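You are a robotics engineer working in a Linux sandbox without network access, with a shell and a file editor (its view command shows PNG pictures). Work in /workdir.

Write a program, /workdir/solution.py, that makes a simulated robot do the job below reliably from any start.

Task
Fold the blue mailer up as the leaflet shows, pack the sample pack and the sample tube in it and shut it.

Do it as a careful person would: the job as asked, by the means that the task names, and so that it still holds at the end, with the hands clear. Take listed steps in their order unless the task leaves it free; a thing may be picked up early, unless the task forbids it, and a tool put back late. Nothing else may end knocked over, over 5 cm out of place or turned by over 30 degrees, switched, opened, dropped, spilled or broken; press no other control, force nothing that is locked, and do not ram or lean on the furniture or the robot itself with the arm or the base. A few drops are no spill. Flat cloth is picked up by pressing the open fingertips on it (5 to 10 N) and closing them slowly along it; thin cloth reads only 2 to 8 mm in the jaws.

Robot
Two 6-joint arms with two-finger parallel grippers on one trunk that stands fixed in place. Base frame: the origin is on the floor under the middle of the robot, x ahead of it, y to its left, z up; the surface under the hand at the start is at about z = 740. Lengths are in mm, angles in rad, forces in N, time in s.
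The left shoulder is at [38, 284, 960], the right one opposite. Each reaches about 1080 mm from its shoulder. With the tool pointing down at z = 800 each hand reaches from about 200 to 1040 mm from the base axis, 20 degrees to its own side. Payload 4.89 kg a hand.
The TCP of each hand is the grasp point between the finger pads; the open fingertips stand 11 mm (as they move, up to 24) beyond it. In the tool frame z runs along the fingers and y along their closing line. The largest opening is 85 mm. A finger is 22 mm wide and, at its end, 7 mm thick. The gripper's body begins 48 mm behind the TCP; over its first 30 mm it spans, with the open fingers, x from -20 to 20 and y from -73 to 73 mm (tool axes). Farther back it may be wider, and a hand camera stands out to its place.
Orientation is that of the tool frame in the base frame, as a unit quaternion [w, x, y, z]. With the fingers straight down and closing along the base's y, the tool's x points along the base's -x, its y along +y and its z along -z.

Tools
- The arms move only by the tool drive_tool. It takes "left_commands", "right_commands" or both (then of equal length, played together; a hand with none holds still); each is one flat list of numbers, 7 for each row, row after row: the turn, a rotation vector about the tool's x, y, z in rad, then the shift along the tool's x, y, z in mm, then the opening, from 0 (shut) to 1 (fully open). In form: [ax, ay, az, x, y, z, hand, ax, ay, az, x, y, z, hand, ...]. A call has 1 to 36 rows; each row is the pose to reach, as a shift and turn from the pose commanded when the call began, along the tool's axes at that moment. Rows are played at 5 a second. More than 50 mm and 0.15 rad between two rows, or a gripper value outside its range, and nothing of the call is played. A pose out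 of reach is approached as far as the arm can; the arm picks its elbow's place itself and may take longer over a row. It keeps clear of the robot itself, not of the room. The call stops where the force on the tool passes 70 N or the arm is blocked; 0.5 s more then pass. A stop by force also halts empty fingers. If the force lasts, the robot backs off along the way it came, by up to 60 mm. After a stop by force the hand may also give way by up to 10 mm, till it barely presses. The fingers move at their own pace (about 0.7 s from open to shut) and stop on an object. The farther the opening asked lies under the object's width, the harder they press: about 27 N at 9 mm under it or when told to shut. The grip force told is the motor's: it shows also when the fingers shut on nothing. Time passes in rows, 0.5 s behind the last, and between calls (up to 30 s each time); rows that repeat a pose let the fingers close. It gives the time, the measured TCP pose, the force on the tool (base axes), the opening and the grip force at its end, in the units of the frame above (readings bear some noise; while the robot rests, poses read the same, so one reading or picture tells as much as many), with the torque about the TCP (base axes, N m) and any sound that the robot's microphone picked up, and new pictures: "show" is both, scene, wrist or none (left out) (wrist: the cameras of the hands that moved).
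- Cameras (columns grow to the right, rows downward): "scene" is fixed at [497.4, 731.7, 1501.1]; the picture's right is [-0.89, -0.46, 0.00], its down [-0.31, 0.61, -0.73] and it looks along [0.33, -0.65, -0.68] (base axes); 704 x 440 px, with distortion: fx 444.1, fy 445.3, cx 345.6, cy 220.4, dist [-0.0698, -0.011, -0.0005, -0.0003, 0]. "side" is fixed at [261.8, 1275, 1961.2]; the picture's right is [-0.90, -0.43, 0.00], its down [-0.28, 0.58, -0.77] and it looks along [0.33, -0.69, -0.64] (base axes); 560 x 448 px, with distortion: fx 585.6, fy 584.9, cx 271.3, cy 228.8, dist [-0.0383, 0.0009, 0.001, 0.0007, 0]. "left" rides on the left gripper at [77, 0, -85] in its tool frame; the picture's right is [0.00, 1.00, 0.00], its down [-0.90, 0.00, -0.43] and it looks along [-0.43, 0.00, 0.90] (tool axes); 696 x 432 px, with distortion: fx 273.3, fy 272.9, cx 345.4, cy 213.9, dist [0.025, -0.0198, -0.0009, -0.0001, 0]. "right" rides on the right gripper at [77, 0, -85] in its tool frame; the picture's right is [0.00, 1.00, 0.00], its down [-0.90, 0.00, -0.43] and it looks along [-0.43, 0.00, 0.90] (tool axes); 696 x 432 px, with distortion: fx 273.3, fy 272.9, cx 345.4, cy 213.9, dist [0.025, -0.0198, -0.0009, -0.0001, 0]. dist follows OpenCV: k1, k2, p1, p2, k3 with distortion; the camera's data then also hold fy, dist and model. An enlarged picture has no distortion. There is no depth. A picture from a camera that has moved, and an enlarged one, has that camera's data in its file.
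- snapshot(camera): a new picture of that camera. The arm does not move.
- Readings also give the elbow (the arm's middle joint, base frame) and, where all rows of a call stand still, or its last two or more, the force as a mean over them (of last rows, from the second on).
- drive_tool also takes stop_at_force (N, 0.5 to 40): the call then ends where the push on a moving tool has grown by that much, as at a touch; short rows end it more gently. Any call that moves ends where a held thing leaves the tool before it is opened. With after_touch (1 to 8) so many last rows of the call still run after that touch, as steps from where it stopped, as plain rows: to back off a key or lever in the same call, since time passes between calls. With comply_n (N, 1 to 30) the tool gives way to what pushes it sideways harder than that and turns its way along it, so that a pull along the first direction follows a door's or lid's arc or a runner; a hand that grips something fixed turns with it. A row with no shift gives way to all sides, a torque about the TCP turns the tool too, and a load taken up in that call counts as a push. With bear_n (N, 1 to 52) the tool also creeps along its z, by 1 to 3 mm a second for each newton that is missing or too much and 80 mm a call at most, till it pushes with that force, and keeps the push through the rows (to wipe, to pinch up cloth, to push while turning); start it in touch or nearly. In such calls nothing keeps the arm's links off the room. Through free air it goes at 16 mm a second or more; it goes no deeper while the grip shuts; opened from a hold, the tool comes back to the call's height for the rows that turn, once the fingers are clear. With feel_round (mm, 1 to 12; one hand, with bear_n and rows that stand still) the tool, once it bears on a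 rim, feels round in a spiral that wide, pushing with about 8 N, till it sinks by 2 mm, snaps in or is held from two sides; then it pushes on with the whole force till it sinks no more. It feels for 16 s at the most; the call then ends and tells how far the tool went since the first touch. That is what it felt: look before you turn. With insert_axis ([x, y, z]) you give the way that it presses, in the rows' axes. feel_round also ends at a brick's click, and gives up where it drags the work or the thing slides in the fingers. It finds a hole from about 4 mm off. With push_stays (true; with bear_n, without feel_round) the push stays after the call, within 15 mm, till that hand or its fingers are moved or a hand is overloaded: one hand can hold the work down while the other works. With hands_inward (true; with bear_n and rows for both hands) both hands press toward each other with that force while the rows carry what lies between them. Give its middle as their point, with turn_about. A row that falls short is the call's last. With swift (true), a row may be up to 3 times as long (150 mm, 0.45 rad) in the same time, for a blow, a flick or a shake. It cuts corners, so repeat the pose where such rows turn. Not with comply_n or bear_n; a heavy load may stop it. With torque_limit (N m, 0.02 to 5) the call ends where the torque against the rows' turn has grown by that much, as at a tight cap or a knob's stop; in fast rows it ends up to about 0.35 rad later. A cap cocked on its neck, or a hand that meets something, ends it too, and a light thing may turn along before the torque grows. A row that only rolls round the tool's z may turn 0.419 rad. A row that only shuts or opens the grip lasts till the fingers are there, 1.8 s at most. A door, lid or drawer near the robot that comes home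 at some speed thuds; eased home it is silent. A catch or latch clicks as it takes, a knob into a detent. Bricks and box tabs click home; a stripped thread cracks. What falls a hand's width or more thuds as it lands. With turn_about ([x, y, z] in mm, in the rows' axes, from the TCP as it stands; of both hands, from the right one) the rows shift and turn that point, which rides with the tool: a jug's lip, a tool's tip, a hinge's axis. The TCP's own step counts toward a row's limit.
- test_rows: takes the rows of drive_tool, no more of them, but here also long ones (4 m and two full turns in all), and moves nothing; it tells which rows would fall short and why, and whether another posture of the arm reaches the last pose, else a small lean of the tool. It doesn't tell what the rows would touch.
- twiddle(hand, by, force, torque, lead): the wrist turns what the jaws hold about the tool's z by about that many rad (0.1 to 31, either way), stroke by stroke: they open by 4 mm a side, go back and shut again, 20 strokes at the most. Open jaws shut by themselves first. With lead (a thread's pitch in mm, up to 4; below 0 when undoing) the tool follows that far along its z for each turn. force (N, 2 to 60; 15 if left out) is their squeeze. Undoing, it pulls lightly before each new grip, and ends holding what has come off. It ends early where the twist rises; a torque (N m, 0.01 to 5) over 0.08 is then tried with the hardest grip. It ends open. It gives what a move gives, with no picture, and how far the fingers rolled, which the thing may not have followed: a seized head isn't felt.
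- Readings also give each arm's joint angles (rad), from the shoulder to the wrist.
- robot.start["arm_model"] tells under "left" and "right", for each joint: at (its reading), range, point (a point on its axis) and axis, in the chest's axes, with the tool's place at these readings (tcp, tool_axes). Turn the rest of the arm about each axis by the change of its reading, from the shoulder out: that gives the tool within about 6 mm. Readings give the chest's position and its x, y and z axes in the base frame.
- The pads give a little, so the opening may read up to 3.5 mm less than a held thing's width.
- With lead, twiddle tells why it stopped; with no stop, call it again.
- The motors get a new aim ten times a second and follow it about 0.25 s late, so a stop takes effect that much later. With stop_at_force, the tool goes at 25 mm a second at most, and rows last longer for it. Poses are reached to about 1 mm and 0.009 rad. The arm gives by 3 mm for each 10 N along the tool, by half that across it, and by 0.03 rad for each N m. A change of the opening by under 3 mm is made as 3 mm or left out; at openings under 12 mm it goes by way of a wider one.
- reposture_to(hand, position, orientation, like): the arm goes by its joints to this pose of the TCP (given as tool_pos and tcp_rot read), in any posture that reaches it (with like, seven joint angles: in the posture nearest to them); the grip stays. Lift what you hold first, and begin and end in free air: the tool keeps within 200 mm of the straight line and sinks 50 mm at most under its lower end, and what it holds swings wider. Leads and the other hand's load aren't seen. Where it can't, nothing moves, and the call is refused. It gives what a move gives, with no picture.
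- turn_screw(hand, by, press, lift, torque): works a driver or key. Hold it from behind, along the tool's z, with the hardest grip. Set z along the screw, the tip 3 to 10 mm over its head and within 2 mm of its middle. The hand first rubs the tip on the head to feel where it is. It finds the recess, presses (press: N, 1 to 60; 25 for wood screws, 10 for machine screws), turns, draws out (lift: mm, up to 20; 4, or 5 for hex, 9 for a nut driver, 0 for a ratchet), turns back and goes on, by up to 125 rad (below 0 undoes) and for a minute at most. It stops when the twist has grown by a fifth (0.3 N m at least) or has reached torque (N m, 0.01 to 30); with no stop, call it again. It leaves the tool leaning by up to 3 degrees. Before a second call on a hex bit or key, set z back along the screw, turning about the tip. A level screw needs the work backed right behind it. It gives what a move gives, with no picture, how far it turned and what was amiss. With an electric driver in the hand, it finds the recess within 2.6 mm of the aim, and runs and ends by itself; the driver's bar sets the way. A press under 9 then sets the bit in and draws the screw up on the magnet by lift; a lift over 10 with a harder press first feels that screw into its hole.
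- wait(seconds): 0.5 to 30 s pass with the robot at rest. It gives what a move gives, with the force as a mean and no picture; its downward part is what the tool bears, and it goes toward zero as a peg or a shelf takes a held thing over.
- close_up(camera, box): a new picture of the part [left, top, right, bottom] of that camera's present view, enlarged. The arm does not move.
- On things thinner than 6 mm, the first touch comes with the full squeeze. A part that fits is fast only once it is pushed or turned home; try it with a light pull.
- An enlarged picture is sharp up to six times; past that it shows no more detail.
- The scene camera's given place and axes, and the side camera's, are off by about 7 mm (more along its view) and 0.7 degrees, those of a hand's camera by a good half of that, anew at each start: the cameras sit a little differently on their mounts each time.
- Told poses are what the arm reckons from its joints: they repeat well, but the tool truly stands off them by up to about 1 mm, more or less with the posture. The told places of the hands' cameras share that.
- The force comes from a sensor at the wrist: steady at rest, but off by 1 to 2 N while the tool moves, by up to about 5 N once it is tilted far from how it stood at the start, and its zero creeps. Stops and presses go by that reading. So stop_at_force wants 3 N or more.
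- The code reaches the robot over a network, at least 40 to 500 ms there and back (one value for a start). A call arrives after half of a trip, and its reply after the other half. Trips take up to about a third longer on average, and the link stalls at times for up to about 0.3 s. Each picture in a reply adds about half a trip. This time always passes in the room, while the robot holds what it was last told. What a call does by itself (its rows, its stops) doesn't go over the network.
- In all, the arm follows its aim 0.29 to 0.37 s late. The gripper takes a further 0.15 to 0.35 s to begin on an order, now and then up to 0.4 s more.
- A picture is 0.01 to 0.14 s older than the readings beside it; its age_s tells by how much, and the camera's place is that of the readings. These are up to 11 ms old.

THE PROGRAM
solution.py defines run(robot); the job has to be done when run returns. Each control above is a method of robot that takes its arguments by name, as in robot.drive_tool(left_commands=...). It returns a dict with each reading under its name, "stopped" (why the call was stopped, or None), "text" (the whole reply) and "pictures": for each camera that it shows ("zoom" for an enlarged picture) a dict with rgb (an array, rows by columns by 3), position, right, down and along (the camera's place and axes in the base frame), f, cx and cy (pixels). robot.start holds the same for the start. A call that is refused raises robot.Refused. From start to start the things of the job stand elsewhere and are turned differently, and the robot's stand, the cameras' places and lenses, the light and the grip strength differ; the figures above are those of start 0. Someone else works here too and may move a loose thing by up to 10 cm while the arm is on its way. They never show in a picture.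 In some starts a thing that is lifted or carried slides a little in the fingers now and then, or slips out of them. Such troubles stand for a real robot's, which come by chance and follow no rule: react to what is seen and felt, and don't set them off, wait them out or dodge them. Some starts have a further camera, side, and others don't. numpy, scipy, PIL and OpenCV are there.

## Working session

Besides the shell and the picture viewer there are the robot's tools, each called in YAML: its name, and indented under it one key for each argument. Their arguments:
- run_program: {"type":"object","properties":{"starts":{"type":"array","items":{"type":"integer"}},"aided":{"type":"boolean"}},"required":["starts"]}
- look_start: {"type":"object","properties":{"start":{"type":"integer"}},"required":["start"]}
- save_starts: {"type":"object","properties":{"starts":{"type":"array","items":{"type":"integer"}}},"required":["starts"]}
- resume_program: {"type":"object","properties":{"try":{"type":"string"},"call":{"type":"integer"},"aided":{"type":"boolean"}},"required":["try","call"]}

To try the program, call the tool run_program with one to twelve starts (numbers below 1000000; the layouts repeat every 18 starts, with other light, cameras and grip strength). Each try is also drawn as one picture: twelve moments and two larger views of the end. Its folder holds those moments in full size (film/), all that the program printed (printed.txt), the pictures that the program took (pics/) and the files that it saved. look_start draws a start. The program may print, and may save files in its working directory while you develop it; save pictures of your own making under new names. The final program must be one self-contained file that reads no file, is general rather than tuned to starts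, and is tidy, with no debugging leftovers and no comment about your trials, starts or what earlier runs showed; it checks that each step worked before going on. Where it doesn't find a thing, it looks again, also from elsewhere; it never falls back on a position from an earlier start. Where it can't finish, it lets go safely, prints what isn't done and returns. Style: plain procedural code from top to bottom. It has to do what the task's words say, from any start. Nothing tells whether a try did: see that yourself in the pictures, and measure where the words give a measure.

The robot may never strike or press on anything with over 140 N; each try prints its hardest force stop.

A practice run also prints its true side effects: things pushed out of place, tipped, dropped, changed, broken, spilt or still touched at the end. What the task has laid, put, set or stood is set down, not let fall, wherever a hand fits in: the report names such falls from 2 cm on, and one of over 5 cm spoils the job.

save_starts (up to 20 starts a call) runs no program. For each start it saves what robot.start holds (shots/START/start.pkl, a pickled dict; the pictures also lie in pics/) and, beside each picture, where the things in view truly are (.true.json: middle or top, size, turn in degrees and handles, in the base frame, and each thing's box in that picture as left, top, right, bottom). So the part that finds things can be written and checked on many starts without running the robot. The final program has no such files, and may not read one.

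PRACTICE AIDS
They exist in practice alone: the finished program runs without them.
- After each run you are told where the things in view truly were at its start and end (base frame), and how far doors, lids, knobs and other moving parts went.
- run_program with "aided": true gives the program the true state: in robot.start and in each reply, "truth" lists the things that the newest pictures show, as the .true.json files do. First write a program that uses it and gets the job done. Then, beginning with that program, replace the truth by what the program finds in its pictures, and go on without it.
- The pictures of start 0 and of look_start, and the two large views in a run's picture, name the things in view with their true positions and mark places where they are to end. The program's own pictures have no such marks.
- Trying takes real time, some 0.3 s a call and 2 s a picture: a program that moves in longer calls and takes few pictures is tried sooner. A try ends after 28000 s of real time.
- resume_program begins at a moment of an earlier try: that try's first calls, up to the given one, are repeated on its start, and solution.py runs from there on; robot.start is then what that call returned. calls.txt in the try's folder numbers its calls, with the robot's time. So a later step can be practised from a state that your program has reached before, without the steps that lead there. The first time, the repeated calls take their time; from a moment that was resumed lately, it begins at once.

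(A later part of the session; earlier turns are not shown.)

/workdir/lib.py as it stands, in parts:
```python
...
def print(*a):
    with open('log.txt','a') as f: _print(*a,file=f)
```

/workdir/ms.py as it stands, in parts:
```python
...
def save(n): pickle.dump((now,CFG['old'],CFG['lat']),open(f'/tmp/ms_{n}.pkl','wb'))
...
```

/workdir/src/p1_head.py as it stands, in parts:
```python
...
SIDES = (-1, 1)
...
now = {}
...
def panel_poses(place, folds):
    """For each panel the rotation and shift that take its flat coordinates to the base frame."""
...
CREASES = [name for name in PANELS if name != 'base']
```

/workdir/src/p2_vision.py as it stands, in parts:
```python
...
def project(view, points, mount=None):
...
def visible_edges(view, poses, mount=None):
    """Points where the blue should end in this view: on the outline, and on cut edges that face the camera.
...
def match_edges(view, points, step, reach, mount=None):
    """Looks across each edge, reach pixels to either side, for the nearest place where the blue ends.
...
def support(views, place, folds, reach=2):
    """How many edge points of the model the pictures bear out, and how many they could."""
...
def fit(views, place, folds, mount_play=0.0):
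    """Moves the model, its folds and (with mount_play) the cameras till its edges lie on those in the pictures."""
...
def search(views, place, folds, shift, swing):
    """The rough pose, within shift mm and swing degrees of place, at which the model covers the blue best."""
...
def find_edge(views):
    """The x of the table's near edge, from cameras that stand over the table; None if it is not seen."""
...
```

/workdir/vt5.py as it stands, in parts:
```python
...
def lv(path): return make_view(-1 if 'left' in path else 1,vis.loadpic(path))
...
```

run_program:
  starts: [54,55,56,57,59,60,61,65]
  aided: true

```text
start 54: the program ran to its end; ended at 73 s after 18 calls; force stops 0; side effects: none; picture: runs/035_start54/film.png
truly, at the start (base frame, mm): blue mailer middle [823.0, 76.0, 741.0], turned 140.0 degrees; sample pack middle [708.0, 411.0, 749.0], turned 123.0 degrees; blue mailer inside top [820.0, 73.0, 743.0], turned 140.0 degrees; sample tube middle [944.0, -314.0, 748.0], turned 65.0 degrees; blue mailer right inner wall middle [667.0, 208.0, 741.0], turned to 0.0 degrees (shut 90.0, open 0.0); blue mailer right wall top middle [693.0, 186.0, 741.0], turned to 0.0 degrees (shut 90.0, open 0.0); blue mailer right outer wall middle [720.0, 164.0, 741.0], turned to 0.0 degrees (shut 90.0, open 0.0); blue mailer right front ear middle [785.0, 229.0, 741.0], turned to -0.0 degrees (shut 90.0, open 0.0); blue mailer right back ear middle [666.0, 89.0, 741.0], turned to 0.0 degrees (shut 90.0, open 0.0); blue mailer right lid wing middle [615.0, 10.0, 741.0], turned to 0.0 degrees (shut 90.0, open 0.0); blue mailer front wall middle [883.0, 147.0, 741.0], turned to 0.0 degrees (shut 90.0, open 0.0)
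truly, at the end (base frame, mm): blue mailer middle [823.0, 76.0, 741.0], turned 140.0 degrees; sample pack middle [708.0, 411.0, 749.0], turned 123.0 degrees; blue mailer inside top [820.0, 73.0, 743.0], turned 140.0 degrees; sample tube middle [944.0, -314.0, 748.0], turned 65.0 degrees; blue mailer tuck flap middle [647.0, -131.0, 741.0], turned to -0.0 degrees (shut 90.0, open 0.0); blue mailer right inner wall middle [667.0, 208.0, 741.0], turned to 0.0 degrees (shut 90.0, open 0.0); blue mailer right wall top middle [693.0, 186.0, 741.0], turned to 0.0 degrees (shut 90.0, open 0.0); blue mailer right back ear middle [666.0, 89.0, 741.0], turned to 0.0 degrees (shut 90.0, open 0.0); blue mailer lid middle [704.0, -64.0, 741.0], turned to -0.0 degrees (shut 90.0, open 0.0); blue mailer right outer wall middle [720.0, 164.0, 741.0], turned to 0.0 degrees (shut 90.0, open 0.0); blue mailer right lid wing middle [615.0, 10.0, 741.0], turned to 0.0 degrees (shut 90.0, open 0.0); blue mailer left lid wing middle [791.0, -140.0, 741.0], turned to 0.0 degrees (shut 90.0, open 0.0); blue mailer right front ear middle [785.0, 229.0, 741.0], turned to -0.0 degrees (shut 90.0, open 0.0); blue mailer back wall middle [763.0, 5.0, 741.0], turned to -0.0 degrees (shut 90.0, open 0.0); blue mailer left back ear middle [861.0, -76.0, 741.0], turned to 0.0 degrees (shut 90.0, open 0.0); blue mailer front wall middle [883.0, 147.0, 741.0], turned to 0.0 degrees (shut 90.0, open 0.0)
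truly, parts that move: blue mailer right inner wall turns from 90 (shut) to 0 (open) degrees: 0 at the start, 0 to 0 on the way, 0 at the end; blue mailer right wall top turns from 90 (shut) to 0 (open) degrees: 0 at the start, 0 to 0 on the way, 0 at the end; blue mailer right outer wall turns from 90 (shut) to 0 (open) degrees: 0 at the start, 0 to 0 on the way, 0 at the end; blue mailer right front ear turns from 90 (shut) to 0 (open) degrees: -0 at the start, -0 to -0 on the way, -0 at the end; blue mailer right back ear turns from 90 (shut) to 0 (open) degrees: 0 at the start, 0 to 0 on the way, 0 at the end; blue mailer right lid wing turns from 90 (shut) to 0 (open) degrees: 0 at the start, 0 to 0 on the way, 0 at the end; blue mailer front wall turns from 90 (shut) to 0 (open) degrees: 0 at the start, 0 to 0 on the way, 0 at the end; blue mailer tuck flap turns from 90 (shut) to 0 (open) degrees: -0 at the start, -0 to -0 on the way, -0 at the end
find the mailer: the mailer or the edge of the table cannot be made out
find the mailer: the mailer or the edge of the table cannot be made out
find the mailer: the mailer or the edge of the table cannot be made out
find the mailer: the mailer or the edge of the table cannot be made out
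Not done: find the mailer

start 55: the program ran to its end; ended at 539 s after 205 calls; force stops 0; side effects: none; picture: runs/035_start55/film.png
truly, at the start (base frame, mm): blue mailer middle [729.0, 58.0, 741.0], turned -114.0 degrees; sample pack middle [698.0, 376.0, 749.0], turned 166.0 degrees; blue mailer inside top [733.0, 57.0, 743.0], turned -114.0 degrees; sample tube middle [756.0, -350.0, 748.0], turned -64.0 degrees; blue mailer right inner wall middle [646.0, -128.0, 741.0], turned to 0.0 degrees (shut 90.0, open 0.0); blue mailer right wall top middle [660.0, -97.0, 741.0], turned to 0.0 degrees (shut 90.0, open 0.0); blue mailer left front ear middle [697.0, 212.0, 741.0], turned to -0.0 degrees (shut 90.0, open 0.0); blue mailer right outer wall middle [674.0, -65.0, 741.0], turned to 0.0 degrees (shut 90.0, open 0.0); blue mailer left inner wall middle [812.0, 245.0, 741.0], turned to 0.0 degrees (shut 90.0, open 0.0); blue mailer right front ear middle [593.0, -21.0, 741.0], turned to -0.0 degrees (shut 90.0, open 0.0); blue mailer left wall top middle [798.0, 213.0, 741.0], turned to 0.0 degrees (shut 90.0, open 0.0); blue mailer left outer wall middle [784.0, 182.0, 741.0], turned to 0.0 degrees (shut 90.0, open 0.0); blue mailer right back ear middle [761.0, -95.0, 741.0], turned to 0.0 degrees (shut 90.0, open 0.0); blue mailer front wall middle [644.0, 96.0, 741.0], turned to 0.0 degrees (shut 90.0, open 0.0); blue mailer left back ear middle [864.0, 137.0, 741.0], turned to 0.0 degrees (shut 90.0, open 0.0); blue mailer right lid wing middle [852.0, -122.0, 741.0], turned to 0.0 degrees (shut 90.0, open 0.0)
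truly, at the end (base frame, mm): blue mailer middle [722.0, -2.0, 741.0], turned -89.0 degrees; sample pack middle [708.0, -19.0, 752.0], turned 90.0 degrees; sample tube middle [756.0, 4.0, 751.0], turned -89.0 degrees; blue mailer left wall top middle [721.0, 98.0, 804.0], turned to 93.1 degrees (shut 90.0, open 0.0); blue mailer right wall top middle [723.0, -102.0, 805.0], turned to 88.5 degrees (shut 90.0, open 0.0); blue mailer left front ear middle [687.0, 98.0, 772.0], turned to 89.6 degrees (shut 90.0, open 0.0); blue mailer right front ear middle [688.0, -102.0, 772.0], turned to 89.5 degrees (shut 90.0, open 0.0); blue mailer left lid wing middle [721.0, 86.0, 779.0], turned to 99.5 degrees (shut 90.0, open 0.0); blue mailer right lid wing middle [723.0, -90.0, 779.0], turned to 98.7 degrees (shut 90.0, open 0.0); blue mailer left outer wall middle [721.0, 102.0, 773.0], turned to 89.6 degrees (shut 90.0, open 0.0); blue mailer left inner wall middle [721.0, 94.0, 773.0], turned to 86.2 degrees (shut 90.0, open 0.0); blue mailer right outer wall middle [723.0, -105.0, 773.0], turned to 89.6 degrees (shut 90.0, open 0.0); blue mailer right inner wall middle [723.0, -98.0, 774.0], turned to 90.8 degrees (shut 90.0, open 0.0); blue mailer lid middle [722.0, -2.0, 802.0], turned to 91.0 degrees (shut 90.0, open 0.0); blue mailer left back ear middle [754.0, 98.0, 771.0], turned to 89.6 degrees (shut 90.0, open 0.0); blue mailer front wall middle [660.0, -2.0, 773.0], turned to 89.3 degrees (shut 90.0, open 0.0)
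truly, parts that move: blue mailer right inner wall turns from 90 (shut) to 0 (open) degrees: 0 at the start, -0.7 to 99.8 on the way, 90.8 at the end; blue mailer right wall top turns from 90 (shut) to 0 (open) degrees: 0 at the start, 0 to 98.5 on the way, 88.5 at the end; blue mailer left front ear turns from 90 (shut) to 0 (open) degrees: -0 at the start, -21.4 to 161.9 on the way, 89.6 at the end; blue mailer right outer wall turns from 90 (shut) to 0 (open) degrees: 0 at the start, 0 to 90.2 on the way, 89.6 at the end; blue mailer left inner wall turns from 90 (shut) to 0 (open) degrees: 0 at the start, -0.7 to 98.9 on the way, 86.2 at the end; blue mailer right front ear turns from 90 (shut) to 0 (open) degrees: -0 at the start, -21.4 to 159.5 on the way, 89.5 at the end; blue mailer left wall top turns from 90 (shut) to 0 (open) degrees: 0 at the start, -0.2 to 98.7 on the way, 93.1 at the end; blue mailer left outer wall turns from 90 (shut) to 0 (open) degrees: 0 at the start, 0 to 90.4 on the way, 89.6 at the end
The mailer is folded, packed and shut.

start 56: the program ran to its end; ended at 567 s after 203 calls; force stops 0; side effects: none; picture: runs/035_start56/film.png
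truly, at the start (base frame, mm): blue mailer middle [760.0, 2.0, 741.0], turned -63.0 degrees; sample pack middle [717.0, 403.0, 749.0], turned 158.0 degrees; blue mailer inside top [764.0, 4.0, 743.0], turned -63.0 degrees; sample tube middle [766.0, -338.0, 748.0], turned -49.0 degrees; blue mailer left inner wall middle [669.0, 185.0, 741.0], turned to 0.0 degrees (shut 90.0, open 0.0); blue mailer left wall top middle [684.0, 154.0, 741.0], turned to 0.0 degrees (shut 90.0, open 0.0); blue mailer left outer wall middle [700.0, 123.0, 741.0], turned to 0.0 degrees (shut 90.0, open 0.0); blue mailer left front ear middle [621.0, 75.0, 741.0], turned to -0.0 degrees (shut 90.0, open 0.0); blue mailer left back ear middle [785.0, 157.0, 741.0], turned to 0.0 degrees (shut 90.0, open 0.0); blue mailer left lid wing middle [874.0, 189.0, 741.0], turned to 0.0 degrees (shut 90.0, open 0.0); blue mailer right front ear middle [736.0, -153.0, 741.0], turned to -0.0 degrees (shut 90.0, open 0.0); blue mailer front wall middle [678.0, -39.0, 741.0], turned to 0.0 degrees (shut 90.0, open 0.0); blue mailer back wall middle [844.0, 44.0, 741.0], turned to -0.0 degrees (shut 90.0, open 0.0)
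truly, at the end (base frame, mm): blue mailer middle [720.0, 0.0, 741.0], turned -90.0 degrees; sample pack middle [707.0, -15.0, 752.0], turned 90.0 degrees; blue mailer inside top [724.0, 0.0, 743.0], turned -90.0 degrees; sample tube middle [755.0, 3.0, 751.0], turned -90.0 degrees; blue mailer left wall top middle [719.0, 100.0, 804.0], turned to 91.6 degrees (shut 90.0, open 0.0); blue mailer right wall top middle [721.0, -100.0, 805.0], turned to 87.8 degrees (shut 90.0, open 0.0); blue mailer left front ear middle [685.0, 100.0, 772.0], turned to 89.7 degrees (shut 90.0, open 0.0); blue mailer right front ear middle [686.0, -100.0, 772.0], turned to 89.5 degrees (shut 90.0, open 0.0); blue mailer left lid wing middle [720.0, 88.0, 779.0], turned to 99.4 degrees (shut 90.0, open 0.0); blue mailer right lid wing middle [721.0, -89.0, 779.0], turned to 97.9 degrees (shut 90.0, open 0.0); blue mailer left outer wall middle [719.0, 104.0, 773.0], turned to 89.6 degrees (shut 90.0, open 0.0); blue mailer left inner wall middle [720.0, 97.0, 773.0], turned to 87.7 degrees (shut 90.0, open 0.0); blue mailer right outer wall middle [721.0, -103.0, 773.0], turned to 89.6 degrees (shut 90.0, open 0.0); blue mailer right inner wall middle [721.0, -96.0, 774.0], turned to 91.5 degrees (shut 90.0, open 0.0); blue mailer lid middle [720.0, 0.0, 802.0], turned to 91.1 degrees (shut 90.0, open 0.0); blue mailer left back ear middle [753.0, 100.0, 771.0], turned to 89.6 degrees (shut 90.0, open 0.0)
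truly, parts that move: blue mailer left inner wall turns from 90 (shut) to 0 (open) degrees: 0 at the start, -0.8 to 99.5 on the way, 87.7 at the end; blue mailer left wall top turns from 90 (shut) to 0 (open) degrees: 0 at the start, -0.1 to 98.3 on the way, 91.6 at the end; blue mailer left outer wall turns from 90 (shut) to 0 (open) degrees: 0 at the start, 0 to 90.2 on the way, 89.6 at the end; blue mailer left front ear turns from 90 (shut) to 0 (open) degrees: -0 at the start, -23.3 to 159.5 on the way, 89.7 at the end; blue mailer left back ear turns from 90 (shut) to 0 (open) degrees: 0 at the start, -20 to 157.6 on the way, 89.6 at the end; blue mailer left lid wing turns from 90 (shut) to 0 (open) degrees: 0 at the start, 0 to 172 on the way, 99.4 at the end; blue mailer right front ear turns from 90 (shut) to 0 (open) degrees: -0 at the start, -23.3 to 160.7 on the way, 89.5 at the end; blue mailer front wall turns from 90 (shut) to 0 (open) degrees: 0 at the start, 0 to 144.8 on the way, 89.3 at the end
The mailer is folded, packed and shut.

start 57: the program ran to its end; ended at 626 s after 209 calls; force stops 0; side effects: none; picture: runs/035_start57/film.png
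truly, at the start (base frame, mm): blue mailer middle [759.0, 23.0, 741.0], turned -63.0 degrees; sample pack middle [705.0, 383.0, 749.0], turned -156.0 degrees; blue mailer inside top [762.0, 25.0, 743.0], turned -63.0 degrees; sample tube middle [782.0, -297.0, 748.0], turned 141.0 degrees; blue mailer right front ear middle [734.0, -132.0, 741.0], turned to -0.0 degrees (shut 90.0, open 0.0); blue mailer right inner wall middle [851.0, -160.0, 741.0], turned to 0.0 degrees (shut 90.0, open 0.0); blue mailer left inner wall middle [666.0, 205.0, 741.0], turned to 0.0 degrees (shut 90.0, open 0.0); blue mailer right wall top middle [835.0, -129.0, 741.0], turned to 0.0 degrees (shut 90.0, open 0.0); blue mailer right outer wall middle [819.0, -98.0, 741.0], turned to 0.0 degrees (shut 90.0, open 0.0); blue mailer left wall top middle [682.0, 174.0, 741.0], turned to 0.0 degrees (shut 90.0, open 0.0); blue mailer left back ear middle [783.0, 178.0, 741.0], turned to 0.0 degrees (shut 90.0, open 0.0); blue mailer left outer wall middle [698.0, 143.0, 741.0], turned to 0.0 degrees (shut 90.0, open 0.0); blue mailer left lid wing middle [872.0, 209.0, 741.0], turned to 0.0 degrees (shut 90.0, open 0.0); blue mailer front wall middle [676.0, -19.0, 741.0], turned to 0.0 degrees (shut 90.0, open 0.0); blue mailer left front ear middle [619.0, 95.0, 741.0], turned to -0.0 degrees (shut 90.0, open 0.0)
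truly, at the end (base frame, mm): blue mailer middle [720.0, -3.0, 741.0], turned -89.0 degrees; sample pack middle [709.0, -18.0, 752.0], turned 90.0 degrees; blue mailer inside top [724.0, -2.0, 743.0], turned -89.0 degrees; blue mailer left wall top middle [719.0, 98.0, 804.0], turned to 93.7 degrees (shut 90.0, open 0.0); blue mailer right wall top middle [722.0, -103.0, 805.0], turned to 89.5 degrees (shut 90.0, open 0.0); blue mailer left front ear middle [685.0, 97.0, 772.0], turned to 89.6 degrees (shut 90.0, open 0.0); blue mailer left lid wing middle [720.0, 86.0, 779.0], turned to 98.2 degrees (shut 90.0, open 0.0); blue mailer right lid wing middle [722.0, -91.0, 779.0], turned to 98.5 degrees (shut 90.0, open 0.0); blue mailer left outer wall middle [719.0, 101.0, 773.0], turned to 89.6 degrees (shut 90.0, open 0.0); blue mailer left inner wall middle [719.0, 94.0, 773.0], turned to 85.7 degrees (shut 90.0, open 0.0); blue mailer right outer wall middle [722.0, -106.0, 773.0], turned to 89.6 degrees (shut 90.0, open 0.0); blue mailer right inner wall middle [722.0, -99.0, 774.0], turned to 89.9 degrees (shut 90.0, open 0.0); blue mailer lid middle [721.0, -3.0, 802.0], turned to 91.0 degrees (shut 90.0, open 0.0); blue mailer left back ear middle [753.0, 98.0, 771.0], turned to 89.6 degrees (shut 90.0, open 0.0); blue mailer front wall middle [659.0, -3.0, 773.0], turned to 89.2 degrees (shut 90.0, open 0.0); blue mailer tuck flap middle [662.0, -3.0, 772.0], turned to 88.6 degrees (shut 90.0, open 0.0)
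truly, parts that move: blue mailer right front ear turns from 90 (shut) to 0 (open) degrees: -0 at the start, -24 to 159.9 on the way, 89.5 at the end; blue mailer right inner wall turns from 90 (shut) to 0 (open) degrees: 0 at the start, -1.3 to 107.8 on the way, 89.9 at the end; blue mailer left inner wall turns from 90 (shut) to 0 (open) degrees: 0 at the start, -0.5 to 109.5 on the way, 85.7 at the end; blue mailer right wall top turns from 90 (shut) to 0 (open) degrees: 0 at the start, 0 to 98.4 on the way, 89.5 at the end; blue mailer right outer wall turns from 90 (shut) to 0 (open) degrees: 0 at the start, 0 to 90.1 on the way, 89.6 at the end; blue mailer left wall top turns from 90 (shut) to 0 (open) degrees: 0 at the start, 0 to 98.2 on the way, 93.7 at the end; blue mailer left back ear turns from 90 (shut) to 0 (open) degrees: 0 at the start, -22.3 to 159 on the way, 89.6 at the end; blue mailer left outer wall turns from 90 (shut) to 0 (open) degrees: 0 at the start, 0 to 90.5 on the way, 89.6 at the end
The mailer is folded, packed and shut.

start 59: the program ran to its end; ended at 507 s after 201 calls; force stops 0; side effects: none; picture: runs/035_start59/film.png
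truly, at the start (base frame, mm): blue mailer middle [718.0, -52.0, 741.0], turned -96.0 degrees; sample pack middle [843.0, 305.0, 749.0], turned -1.0 degrees; blue mailer inside top [722.0, -52.0, 743.0], turned -96.0 degrees; sample tube middle [859.0, -289.0, 748.0], turned 163.0 degrees; blue mailer left inner wall middle [740.0, 151.0, 741.0], turned to 0.0 degrees (shut 90.0, open 0.0); blue mailer left wall top middle [737.0, 117.0, 741.0], turned to 0.0 degrees (shut 90.0, open 0.0); blue mailer left outer wall middle [733.0, 82.0, 741.0], turned to 0.0 degrees (shut 90.0, open 0.0); blue mailer left front ear middle [641.0, 85.0, 741.0], turned to -0.0 degrees (shut 90.0, open 0.0); blue mailer right inner wall middle [695.0, -255.0, 741.0], turned to 0.0 degrees (shut 90.0, open 0.0); blue mailer right wall top middle [699.0, -221.0, 741.0], turned to 0.0 degrees (shut 90.0, open 0.0); blue mailer right front ear middle [612.0, -168.0, 741.0], turned to -0.0 degrees (shut 90.0, open 0.0); blue mailer right outer wall middle [703.0, -186.0, 741.0], turned to 0.0 degrees (shut 90.0, open 0.0); blue mailer left back ear middle [823.0, 65.0, 741.0], turned to 0.0 degrees (shut 90.0, open 0.0); blue mailer right back ear middle [795.0, -189.0, 741.0], turned to 0.0 degrees (shut 90.0, open 0.0); blue mailer front wall middle [625.0, -41.0, 741.0], turned to 0.0 degrees (shut 90.0, open 0.0); blue mailer left lid wing middle [915.0, 42.0, 741.0], turned to 0.0 degrees (shut 90.0, open 0.0)
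truly, at the end (base frame, mm): blue mailer middle [726.0, 0.0, 741.0], turned -89.0 degrees; sample pack middle [713.0, -14.0, 752.0], turned -88.0 degrees; blue mailer inside top [730.0, 0.0, 743.0], turned -89.0 degrees; sample tube middle [760.0, 7.0, 751.0], turned -89.0 degrees; blue mailer left wall top middle [725.0, 100.0, 805.0], turned to 89.6 degrees (shut 90.0, open 0.0); blue mailer right wall top middle [728.0, -100.0, 804.0], turned to 90.7 degrees (shut 90.0, open 0.0); blue mailer left front ear middle [690.0, 100.0, 772.0], turned to 89.5 degrees (shut 90.0, open 0.0); blue mailer right front ear middle [693.0, -101.0, 772.0], turned to 89.5 degrees (shut 90.0, open 0.0); blue mailer left lid wing middle [725.0, 88.0, 779.0], turned to 98.8 degrees (shut 90.0, open 0.0); blue mailer right lid wing middle [728.0, -89.0, 779.0], turned to 97.5 degrees (shut 90.0, open 0.0); blue mailer left outer wall middle [724.0, 104.0, 773.0], turned to 89.6 degrees (shut 90.0, open 0.0); blue mailer left inner wall middle [725.0, 96.0, 774.0], turned to 89.7 degrees (shut 90.0, open 0.0); blue mailer right outer wall middle [728.0, -104.0, 773.0], turned to 89.6 degrees (shut 90.0, open 0.0); blue mailer right inner wall middle [727.0, -96.0, 773.0], turned to 88.7 degrees (shut 90.0, open 0.0); blue mailer lid middle [727.0, 0.0, 802.0], turned to 90.9 degrees (shut 90.0, open 0.0); blue mailer left back ear middle [758.0, 101.0, 771.0], turned to 89.6 degrees (shut 90.0, open 0.0)
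truly, parts that move: blue mailer left inner wall turns from 90 (shut) to 0 (open) degrees: 0 at the start, -1.1 to 101.9 on the way, 89.7 at the end; blue mailer left wall top turns from 90 (shut) to 0 (open) degrees: 0 at the start, 0 to 94.6 on the way, 89.6 at the end; blue mailer left outer wall turns from 90 (shut) to 0 (open) degrees: 0 at the start, 0 to 90.1 on the way, 89.6 at the end; blue mailer left front ear turns from 90 (shut) to 0 (open) degrees: -0 at the start, -23.6 to 160.6 on the way, 89.5 at the end; blue mailer right inner wall turns from 90 (shut) to 0 (open) degrees: 0 at the start, -0.5 to 100.3 on the way, 88.7 at the end; blue mailer right wall top turns from 90 (shut) to 0 (open) degrees: 0 at the start, 0 to 98.3 on the way, 90.7 at the end; blue mailer right front ear turns from 90 (shut) to 0 (open) degrees: -0 at the start, -23.6 to 163.1 on the way, 89.5 at the end; blue mailer right outer wall turns from 90 (shut) to 0 (open) degrees: 0 at the start, 0 to 89.9 on the way, 89.6 at the end
The mailer is folded, packed and shut.

start 60: the program ran to its end; ended at 555 s after 216 calls; force stops 0; side effects: none; picture: runs/035_start60/film.png
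truly, at the start (base frame, mm): blue mailer middle [702.0, 147.0, 741.0], turned -75.0 degrees; sample pack middle [741.0, 554.0, 749.0], turned 171.0 degrees; blue mailer inside top [706.0, 148.0, 743.0], turned -75.0 degrees; sample tube middle [762.0, -258.0, 748.0], turned 56.0 degrees; blue mailer left front ear middle [580.0, 245.0, 741.0], turned to -0.0 degrees (shut 90.0, open 0.0); blue mailer left inner wall middle [648.0, 343.0, 741.0], turned to 0.0 degrees (shut 90.0, open 0.0); blue mailer left wall top middle [657.0, 310.0, 741.0], turned to 0.0 degrees (shut 90.0, open 0.0); blue mailer left outer wall middle [666.0, 277.0, 741.0], turned to 0.0 degrees (shut 90.0, open 0.0); blue mailer right front ear middle [647.0, -1.0, 741.0], turned to -0.0 degrees (shut 90.0, open 0.0); blue mailer front wall middle [612.0, 122.0, 741.0], turned to 0.0 degrees (shut 90.0, open 0.0); blue mailer right wall top middle [747.0, -17.0, 741.0], turned to 0.0 degrees (shut 90.0, open 0.0); blue mailer right outer wall middle [738.0, 16.0, 741.0], turned to 0.0 degrees (shut 90.0, open 0.0); blue mailer right inner wall middle [756.0, -50.0, 741.0], turned to 0.0 degrees (shut 90.0, open 0.0); blue mailer left back ear middle [756.0, 294.0, 741.0], turned to 0.0 degrees (shut 90.0, open 0.0); blue mailer back wall middle [792.0, 171.0, 741.0], turned to -0.0 degrees (shut 90.0, open 0.0); blue mailer right back ear middle [824.0, 48.0, 741.0], turned to 0.0 degrees (shut 90.0, open 0.0)
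truly, at the end (base frame, mm): blue mailer middle [719.0, 1.0, 741.0], turned -90.0 degrees; sample pack middle [706.0, -15.0, 752.0], turned 90.0 degrees; sample tube middle [753.0, 7.0, 751.0], turned 90.0 degrees; blue mailer right wall top middle [719.0, -99.0, 805.0], turned to 89.2 degrees (shut 90.0, open 0.0); blue mailer left wall top middle [719.0, 101.0, 805.0], turned to 86.3 degrees (shut 90.0, open 0.0); blue mailer left front ear middle [685.0, 101.0, 772.0], turned to 89.6 degrees (shut 90.0, open 0.0); blue mailer right lid wing middle [719.0, -88.0, 779.0], turned to 98.5 degrees (shut 90.0, open 0.0); blue mailer left lid wing middle [719.0, 89.0, 779.0], turned to 98.9 degrees (shut 90.0, open 0.0); blue mailer right outer wall middle [719.0, -103.0, 773.0], turned to 89.6 degrees (shut 90.0, open 0.0); blue mailer right inner wall middle [719.0, -95.0, 774.0], turned to 90.1 degrees (shut 90.0, open 0.0); blue mailer left outer wall middle [719.0, 105.0, 773.0], turned to 89.6 degrees (shut 90.0, open 0.0); blue mailer left inner wall middle [719.0, 97.0, 774.0], turned to 93.0 degrees (shut 90.0, open 0.0); blue mailer lid middle [719.0, 1.0, 802.0], turned to 91.0 degrees (shut 90.0, open 0.0); blue mailer right back ear middle [752.0, -99.0, 771.0], turned to 89.6 degrees (shut 90.0, open 0.0); blue mailer left back ear middle [753.0, 101.0, 771.0], turned to 89.6 degrees (shut 90.0, open 0.0); blue mailer front wall middle [657.0, 1.0, 773.0], turned to 89.2 degrees (shut 90.0, open 0.0)
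truly, parts that move: blue mailer left front ear turns from 90 (shut) to 0 (open) degrees: -0 at the start, -22.5 to 160.1 on the way, 89.6 at the end; blue mailer left inner wall turns from 90 (shut) to 0 (open) degrees: 0 at the start, -0.9 to 109.5 on the way, 93 at the end; blue mailer left wall top turns from 90 (shut) to 0 (open) degrees: 0 at the start, 0 to 98.4 on the way, 86.3 at the end; blue mailer left outer wall turns from 90 (shut) to 0 (open) degrees: 0 at the start, 0 to 90.3 on the way, 89.6 at the end; blue mailer right front ear turns from 90 (shut) to 0 (open) degrees: -0 at the start, -22.5 to 161.6 on the way, 89.5 at the end; blue mailer front wall turns from 90 (shut) to 0 (open) degrees: 0 at the start, 0 to 144.5 on the way, 89.2 at the end; blue mailer right wall top turns from 90 (shut) to 0 (open) degrees: 0 at the start, 0 to 98.5 on the way, 89.2 at the end; blue mailer right outer wall turns from 90 (shut) to 0 (open) degrees: 0 at the start, 0 to 89.9 on the way, 89.6 at the end
The mailer is folded, packed and shut.

start 61: the program ran to its end; ended at 518 s after 201 calls; force stops 0; side effects: none; picture: runs/035_start61/film.png
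truly, at the start (base frame, mm): blue mailer middle [750.0, -47.0, 741.0], turned -61.0 degrees; sample pack middle [866.0, 358.0, 749.0], turned -140.0 degrees; blue mailer inside top [753.0, -45.0, 743.0], turned -61.0 degrees; sample tube middle [890.0, -383.0, 748.0], turned 91.0 degrees; blue mailer left inner wall middle [650.0, 131.0, 741.0], turned to 0.0 degrees (shut 90.0, open 0.0); blue mailer left wall top middle [667.0, 101.0, 741.0], turned to 0.0 degrees (shut 90.0, open 0.0); blue mailer left outer wall middle [684.0, 71.0, 741.0], turned to 0.0 degrees (shut 90.0, open 0.0); blue mailer left front ear middle [608.0, 19.0, 741.0], turned to -0.0 degrees (shut 90.0, open 0.0); blue mailer left back ear middle [768.0, 109.0, 741.0], turned to 0.0 degrees (shut 90.0, open 0.0); blue mailer left lid wing middle [855.0, 144.0, 741.0], turned to 0.0 degrees (shut 90.0, open 0.0)
truly, at the end (base frame, mm): blue mailer middle [723.0, 3.0, 741.0], turned -89.0 degrees; sample pack middle [710.0, -13.0, 752.0], turned 91.0 degrees; blue mailer inside top [727.0, 3.0, 743.0], turned -89.0 degrees; sample tube middle [758.0, -1.0, 751.0], turned 92.0 degrees; blue mailer left wall top middle [722.0, 103.0, 804.0], turned to 91.4 degrees (shut 90.0, open 0.0); blue mailer right wall top middle [725.0, -98.0, 805.0], turned to 87.8 degrees (shut 90.0, open 0.0); blue mailer right front ear middle [691.0, -98.0, 772.0], turned to 89.5 degrees (shut 90.0, open 0.0); blue mailer left front ear middle [687.0, 102.0, 772.0], turned to 89.5 degrees (shut 90.0, open 0.0); blue mailer left lid wing middle [722.0, 91.0, 779.0], turned to 98.3 degrees (shut 90.0, open 0.0); blue mailer right lid wing middle [725.0, -86.0, 779.0], turned to 98.9 degrees (shut 90.0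, open 0.0); blue mailer left outer wall middle [721.0, 106.0, 773.0], turned to 89.6 degrees (shut 90.0, open 0.0); blue mailer right outer wall middle [725.0, -101.0, 773.0], turned to 89.6 degrees (shut 90.0, open 0.0); blue mailer left inner wall middle [722.0, 99.0, 773.0], turned to 87.9 degrees (shut 90.0, open 0.0); blue mailer right inner wall middle [725.0, -94.0, 774.0], turned to 91.6 degrees (shut 90.0, open 0.0); blue mailer lid middle [724.0, 3.0, 802.0], turned to 91.1 degrees (shut 90.0, open 0.0); blue mailer left back ear middle [755.0, 103.0, 771.0], turned to 89.6 degrees (shut 90.0, open 0.0)
truly, parts that move: blue mailer left inner wall turns from 90 (shut) to 0 (open) degrees: 0 at the start, -0.6 to 109.2 on the way, 87.9 at the end; blue mailer left wall top turns from 90 (shut) to 0 (open) degrees: 0 at the start, 0 to 98.6 on the way, 91.4 at the end; blue mailer left outer wall turns from 90 (shut) to 0 (open) degrees: 0 at the start, 0 to 90.4 on the way, 89.6 at the end; blue mailer left front ear turns from 90 (shut) to 0 (open) degrees: -0 at the start, -23.4 to 160.5 on the way, 89.5 at the end; blue mailer left back ear turns from 90 (shut) to 0 (open) degrees: 0 at the start, -24.4 to 157.6 on the way, 89.6 at the end; blue mailer left lid wing turns from 90 (shut) to 0 (open) degrees: 0 at the start, 0 to 172 on the way, 98.3 at the end; blue mailer front wall turns from 90 (shut) to 0 (open) degrees: 0 at the start, 0 to 144.8 on the way, 89.3 at the end; blue mailer right front ear turns from 90 (shut) to 0 (open) degrees: -0 at the start, -23.4 to 162.1 on the way, 89.5 at the end
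The mailer is folded, packed and shut.

start 65: the program ran to its end; ended at 525 s after 202 calls; force stops 0; side effects: none; picture: runs/035_start65/film.png
truly, at the start (base frame, mm): blue mailer middle [717.0, -78.0, 741.0], turned -83.0 degrees; sample pack middle [826.0, 311.0, 749.0], turned 167.0 degrees; blue mailer inside top [721.0, -78.0, 743.0], turned -83.0 degrees; sample tube middle [782.0, -349.0, 748.0], turned -178.0 degrees; blue mailer right inner wall middle [741.0, -281.0, 741.0], turned to 0.0 degrees (shut 90.0, open 0.0); blue mailer right front ear middle [641.0, -215.0, 741.0], turned to -0.0 degrees (shut 90.0, open 0.0); blue mailer right wall top middle [737.0, -247.0, 741.0], turned to 0.0 degrees (shut 90.0, open 0.0); blue mailer right outer wall middle [733.0, -212.0, 741.0], turned to 0.0 degrees (shut 90.0, open 0.0); blue mailer right back ear middle [823.0, -194.0, 741.0], turned to 0.0 degrees (shut 90.0, open 0.0); blue mailer front wall middle [625.0, -89.0, 741.0], turned to 0.0 degrees (shut 90.0, open 0.0)
truly, at the end (base frame, mm): blue mailer middle [719.0, 0.0, 741.0], turned -89.0 degrees; sample pack middle [706.0, -16.0, 752.0], turned 91.0 degrees; blue mailer inside top [723.0, 0.0, 743.0], turned -89.0 degrees; sample tube middle [754.0, 5.0, 751.0], turned -90.0 degrees; blue mailer left wall top middle [718.0, 100.0, 805.0], turned to 88.5 degrees (shut 90.0, open 0.0); blue mailer right wall top middle [720.0, -100.0, 805.0], turned to 89.5 degrees (shut 90.0, open 0.0); blue mailer left front ear middle [684.0, 100.0, 772.0], turned to 89.5 degrees (shut 90.0, open 0.0); blue mailer right lid wing middle [720.0, -88.0, 779.0], turned to 99.0 degrees (shut 90.0, open 0.0); blue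 mailer left lid wing middle [719.0, 88.0, 779.0], turned to 99.5 degrees (shut 90.0, open 0.0); blue mailer right outer wall middle [720.0, -104.0, 773.0], turned to 89.6 degrees (shut 90.0, open 0.0); blue mailer left outer wall middle [718.0, 103.0, 773.0], turned to 89.6 degrees (shut 90.0, open 0.0); blue mailer right inner wall middle [720.0, -97.0, 774.0], turned to 89.8 degrees (shut 90.0, open 0.0); blue mailer left inner wall middle [718.0, 96.0, 774.0], turned to 90.9 degrees (shut 90.0, open 0.0); blue mailer lid middle [720.0, 0.0, 802.0], turned to 91.0 degrees (shut 90.0, open 0.0); blue mailer left back ear middle [752.0, 100.0, 771.0], turned to 89.6 degrees (shut 90.0, open 0.0); blue mailer right back ear middle [754.0, -100.0, 771.0], turned to 89.6 degrees (shut 90.0, open 0.0)
truly, parts that move: blue mailer right inner wall turns from 90 (shut) to 0 (open) degrees: 0 at the start, -0.9 to 109.1 on the way, 89.8 at the end; blue mailer right front ear turns from 90 (shut) to 0 (open) degrees: -0 at the start, -23.6 to 161.6 on the way, 89.5 at the end; blue mailer right wall top turns from 90 (shut) to 0 (open) degrees: 0 at the start, 0 to 98.4 on the way, 89.5 at the end; blue mailer right outer wall turns from 90 (shut) to 0 (open) degrees: 0 at the start, 0 to 90.2 on the way, 89.6 at the end; blue mailer right back ear turns from 90 (shut) to 0 (open) degrees: 0 at the start, -10.8 to 156.7 on the way, 89.6 at the end; blue mailer front wall turns from 90 (shut) to 0 (open) degrees: 0 at the start, 0 to 144.9 on the way, 89.2 at the end; blue mailer left inner wall turns from 90 (shut) to 0 (open) degrees: 0 at the start, -1.1 to 108.9 on the way, 90.9 at the end; blue mailer left wall top turns from 90 (shut) to 0 (open) degrees: 0 at the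 start, 0 to 98.8 on the way, 88.5 at the end
The mailer is folded, packed and shut.
```

```bash
cd /workdir; cat runs/035_start54/log.txt | cut -c1-220 | head -30; ls runs/035_start54/pics | head -30; cat vt6.py | head -60
```

```text
== 0 find the mailer after call 0 real 0s
  1 3.2 survey:621  mailer[823, 76, 741, 140, 0] pack[708, 411, 749, 123, 0] tube[944, -314, 748, 65, 0] | l[-1,0,0]w85.2 r[0,0,0]w85.2
SUPPORT 5 (np.int64(361), np.int64(522))
  2 10.4 survey:631  | l[0,0,1]w85.2 r[-1,-2,0]w85.2
  3 12.6 survey:631  | l[0,0,1]w85.2 r[-1,-2,0]w85.2
TROUBLE the mailer or the edge of the table cannot be made out
  4 15.3 look:605  | l[0,0,1]w85.2 r[-1,-3,-1]w85.2
MEASURE False [821.5, 77.2, 139.7] ([823.0, 76.0], 140.0) (np.int64(349), np.int64(489))  err [[-0.3, 0.6, -0.6], [-0.3, -0.0, 0.2]] 1.3s
  5 18.2 look:605  | l[1,0,1]w85.2 r[-2,-2,0]w85.2
MEASURE True [822.0, 77.1, 139.6] ([823.0, 76.0], 140.0) (np.int64(349), np.int64(462))  err [[-0.7, 0.6, 0.6], [-0.7, 0.6, 1.1]] 0.4s
  6 21.5 survey:621  | l[0,0,0]w85.2 r[0,0,-1]w85.2
SUPPORT 5 (np.int64(68), np.int64(512))
  7 27.0 survey:621  | l[0,1,0]w85.2 r[0,0,0]w85.2
SUPPORT 5 (np.int64(377), np.int64(517))
  8 33.1 survey:631  | l[0,0,1]w85.2 r[-1,-2,-1]w85.2
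  9 35.9 survey:631  | l[1,0,1]w85.2 r[-1,-2,0]w85.2
TROUBLE the mailer or the edge of the table cannot be made out
  10 39.9 look:605  | l[0,0,1]w85.2 r[-1,-2,0]w85.2
MEASURE True [822.2, 76.3, 139.5] ([823.0, 76.0], 140.0) (np.int64(358), np.int64(489))  err [[0.6, 0.5, 0.2], [0.3, 0.7, 0.8]] 0.4s
  11 42.9 survey:621  | l[0,0,0]w85.2 r[0,0,0]w85.2
SUPPORT 5 (np.int64(352), np.int64(522))
  12 50.0 survey:631  | l[-1,0,1]w85.2 r[-1,-2,-1]w85.2
  13 52.8 survey:631  | l[1,-1,2]w85.2 r[-1,-2,0]w85.2
TROUBLE the mailer or the edge of the table cannot be made out
  14 56.8 look:605  | l[0,0,2]w85.2 r[-1,-3,-1]w85.2
MEASURE True [821.6, 76.4, 139.5] ([823.0, 76.0], 140.0) (np.int64(355), np.int64(490))  err [[-0.4, 0.4, 0.5], [-1.0, 0.6, 1.0]] 0.3s
  15 59.7 survey:621  | l[0,0,0]w85.2 r[0,0,0]w85.2
SUPPORT 5 (np.int64(371), np.int64(524))
  16 66.1 survey:631  | l[0,0,1]w85.2 r[-1,-2,0]w85.2
  17 68.9 survey:631  | l[1,0,2]w85.2 r[-1,-2,0]w85.2
000_left.json
000_left.png
000_right.json
000_right.png
000_scene.json
000_scene.png
000_side.json
000_side.png
001_left.json
001_left.png
001_right.json
001_right.png
002_left.json
002_left.png
002_right.json
002_right.png
004_left.json
004_left.png
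004_right.json
004_right.png
005_left.json
005_left.png
005_right.json
005_right.png
006_left.json
006_left.png
006_right.json
006_right.png
008_left.json
008_left.png
from vt5 import *
for run in sorted(glob.glob('runs/031_*'))+['runs/033_start45']:
    run=run[5:]
    if run in('031_start44','031_start45'): continue
    now.update(pickle.load(open(f'states/{run}_18.pkl','rb'))[1])
    p=sorted(glob.glob(f'runs/{run}/pics/*_left.png'))[-1][:-9]
    V=[lv(f'{p}_{h}.png') for h in('left','right')]; ok=measure(V,{'lid':90,'tuck':90}) if not now['folds'].update(tuck=90) else 0
    print(run,ok,round(now['folds']['lid']),lid_by_its_print(V))
```

```bash
cd /workdir && cat vt5.py; python -c "
from PIL import Image
ims=[Image.open(f'runs/035_start54/pics/{n}_{h}.png') for n in ('001','002') for h in ('left','right')]
import glob;print(sorted(glob.glob('runs/035_start54/pics/*left.png')))
W,H=ims[0].size
o=Image.new('RGB',(2*W,2*H))
for i,m in enumerate(ims): o.paste(m,(i%2*W,i//2*H))
o.save('pics/s54.png')"
```

```text
"""Replays measure() over a run's looks. usage: vt5.py run [run...]"""
import numpy as np, cv2, glob, vis, time, json, re, pickle, sys
G={}
for f in sorted(glob.glob('/workdir/src/p?_*.py')): exec(compile(open(f).read(),f,'exec'),G)
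globals().update({k:v for k,v in G.items() if k[0]!='_'})
def lv(path): return make_view(-1 if 'left' in path else 1,vis.loadpic(path))
def short(n): return {'lid':'lid','tuck':'tf','left wing':'llw','right wing':'rlw'}.get(n) or ''.join(w[0] for w in n.split())
def looks(run):
    P=[f[:-9] for f in sorted(glob.glob(f'runs/{run}/pics/*_left.png'))][4:]; out=[]
    for p in P:
        try: a,b=(json.load(open(f'{p}_{h}.json')) for h in('left','right'))
        except: continue
        if all(1045<j['position'][2]<1105 and j['along'][2]>-.8 for j in(a,b)) and 330<a['position'][1]-b['position'][1]<560: out.append(p)
    return out
def cases(run):
    L=looks(run); T={}; i=0; fn=''; step=0
    for l in open(f'runs/{run}/log.txt'):
        if l.startswith('=='): step=int(l.split()[1])
        m=re.match(r'  \d+ [\d.]+ (\w+):\d+ (.*?)\|',l)
        if m:
            T.update({k:float(v) for k,v in re.findall(r'(\w+)=(-?\d+)',m[2])})
            if m[1]!='look': fn=m[1]
        if l.startswith('MEASURE'):
            h=HAND[-1 if step%2 else 1]
            e={'crease_back_wall':{'back wall':26},'fold_back_wall':{'back wall':84},'right_back_wall':{'back wall':84},'fold_front_wall':{'front wall':85},'slide_box':{'front wall':85},
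               'fold_ears':{h+' front ear':76,h+' back ear':90},'crease_side':{h+' outer wall':42,h+' wall top':54},'close_side':{h+' outer wall':90,h+' wall top':90,h+' inner wall':90},
               'fold_wing':{h+' wing':100},'fold_tuck':{'tuck':47},'shut_lid':{'lid':90,'tuck':90}}.get(fn,{})
            yield step,fn,e,dict(T),L[i],eval(re.search(r'\[.*?\]',l)[0]); i+=1
if __name__=='__main__':
  for run in sys.argv[1:]:
    now.update(pickle.load(open(f'states/{run}_1.pkl','rb'))[1])
    for step,fn,e,T,p,pl in cases(run):
        if step<4: now['place']=vec(*pl); continue
        if fn=='slide_box': now['place']=vec(*pl)
        V=[lv(f'{p}_{h}.png') for h in('left','right')]; t=time.time(); ok=measure(V,e)
        print(run,p[-3:],fn,ok,*map(int,support(V,now['place'],now['folds'])),' '.join(f"{short(k)}={v:.0f}({T.get(short(k),0):.0f})" for k,v in now['folds'].items() if k in e or abs(v-T.get(short(k),0))>4),f'{time.time()-t:.1f}s')
['runs/035_start54/pics/000_left.png', 'runs/035_start54/pics/001_left.png', 'runs/035_start54/pics/002_left.png', 'runs/035_start54/pics/004_left.png', 'runs/035_start54/pics/005_left.png', 'runs/035_start54/pics/006_left.png', 'runs/035_start54/pics/008_left.png', 'runs/035_start54/pics/009_left.png', 'runs/035_start54/pics/011_left.png', 'runs/035_start54/pics/013_left.png', 'runs/035_start54/pics/014_left.png', 'runs/035_start54/pics/016_left.png', 'runs/035_start54/pics/017_left.png', 'runs/035_start54/pics/019_left.png', 'runs/035_start54/pics/020_left.png', 'runs/035_start54/pics/022_left.png', 'runs/035_start54/pics/023_left.png', 'runs/035_start54/pics/025_left.png', 'runs/035_start54/pics/026_left.png']
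```

View /workdir/pics/s54.png

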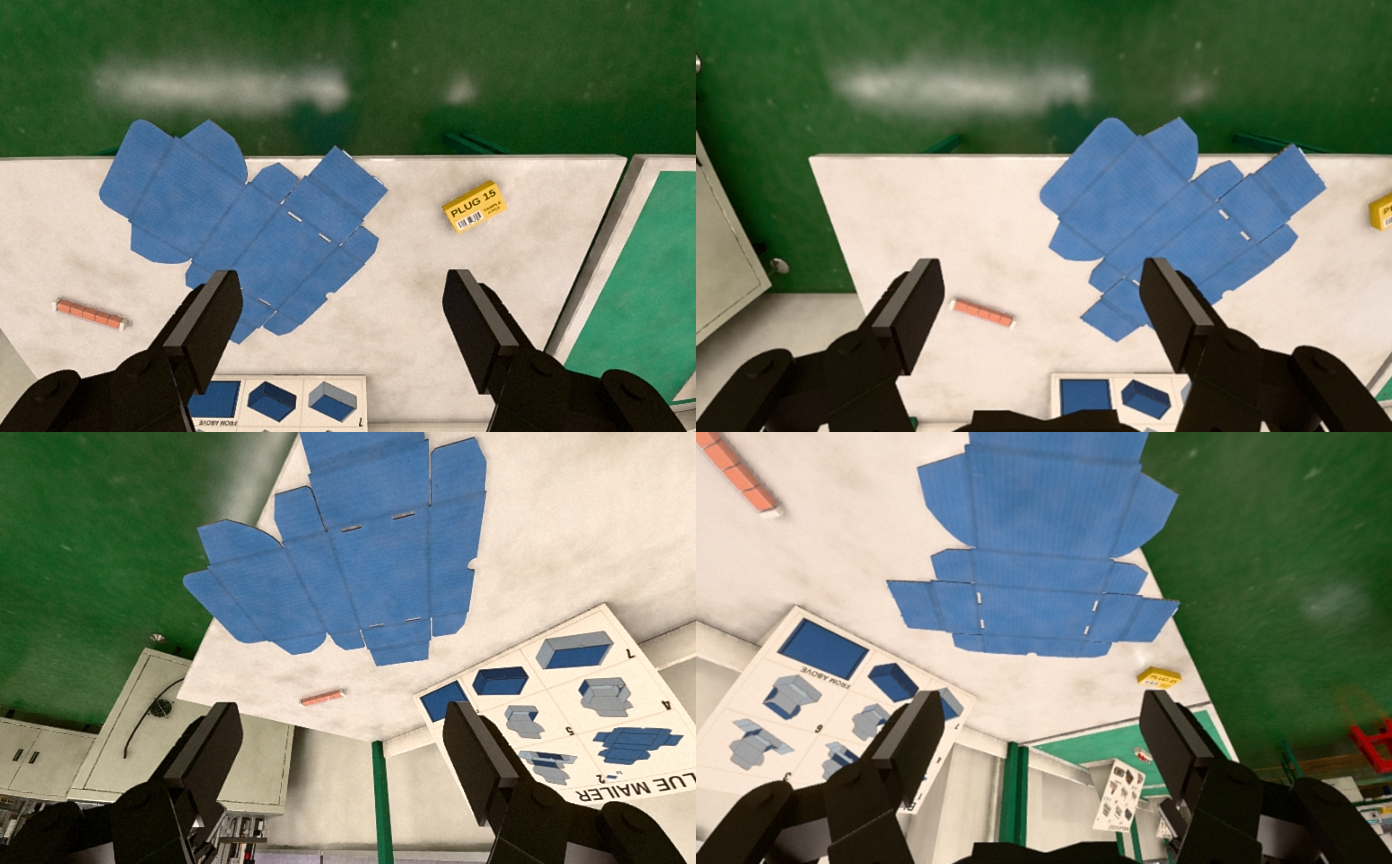

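```bash
cd /workdir && cat > vt7.py <<'E'
from vt5 import *
from PIL import Image
run=sys.argv[1]
P=[f[:-9] for f in sorted(glob.glob(f'runs/{run}/pics/*_left.png'))][1:4]
now.update(folds=dict.fromkeys(CREASES,0.),play=dict.fromkeys(CREASES,0),mount={s:np.zeros(6) for s in SIDES})
V=[lv(f'{p}_{h}.png') for p in P for h in('left','right')]
place=fit(V[:2],search(V[:2],(780,0,0),now['folds'],252,180),now['folds'])[0]
for _ in range(2): place,_,now['mount']=fit(V,place,now['folds'],mount_play=1)
print(place,now['mount'],support(V,place,now['folds']),find_edge(V[-2:]),find_edge(V))
poses=panel_poses(place,now['folds']); ims=[]
for v in V:
    _,_,pts,step=visible_edges(v,poses); f,a,ok,free=match_edges(v,pts,step,2); im=v['rgb'].copy()
    for p,o,fr in zip(project(v,pts),ok,free): cv2.circle(im,tuple(np.round(p).astype(int).tolist()),1,(0,255,0) if o and fr else (255,0,0) if fr else (255,255,0),-1)
    ims.append(im); print((ok&free).sum(),free.sum())
Image.fromarray(np.vstack([np.hstack(ims[:2]),np.hstack(ims[4:])])).save('pics/s54.png')
E
python vt7.py 035_start54
```

```text
[821.4858489   77.20057146 139.69709837] {-1: array([ 1.53648584, -3.32987391,  4.68903306, -0.29714956, -0.16014165,
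        0.34501287]), 1: array([-0.97582088,  3.08839509,  1.12431042,  0.04881428,  0.40359528,
        0.13777728])} (np.int64(1106), np.int64(1496)) 629.9175257731958 629.0353535353536
205 254
152 259
213 245
151 245
196 236
189 257
```

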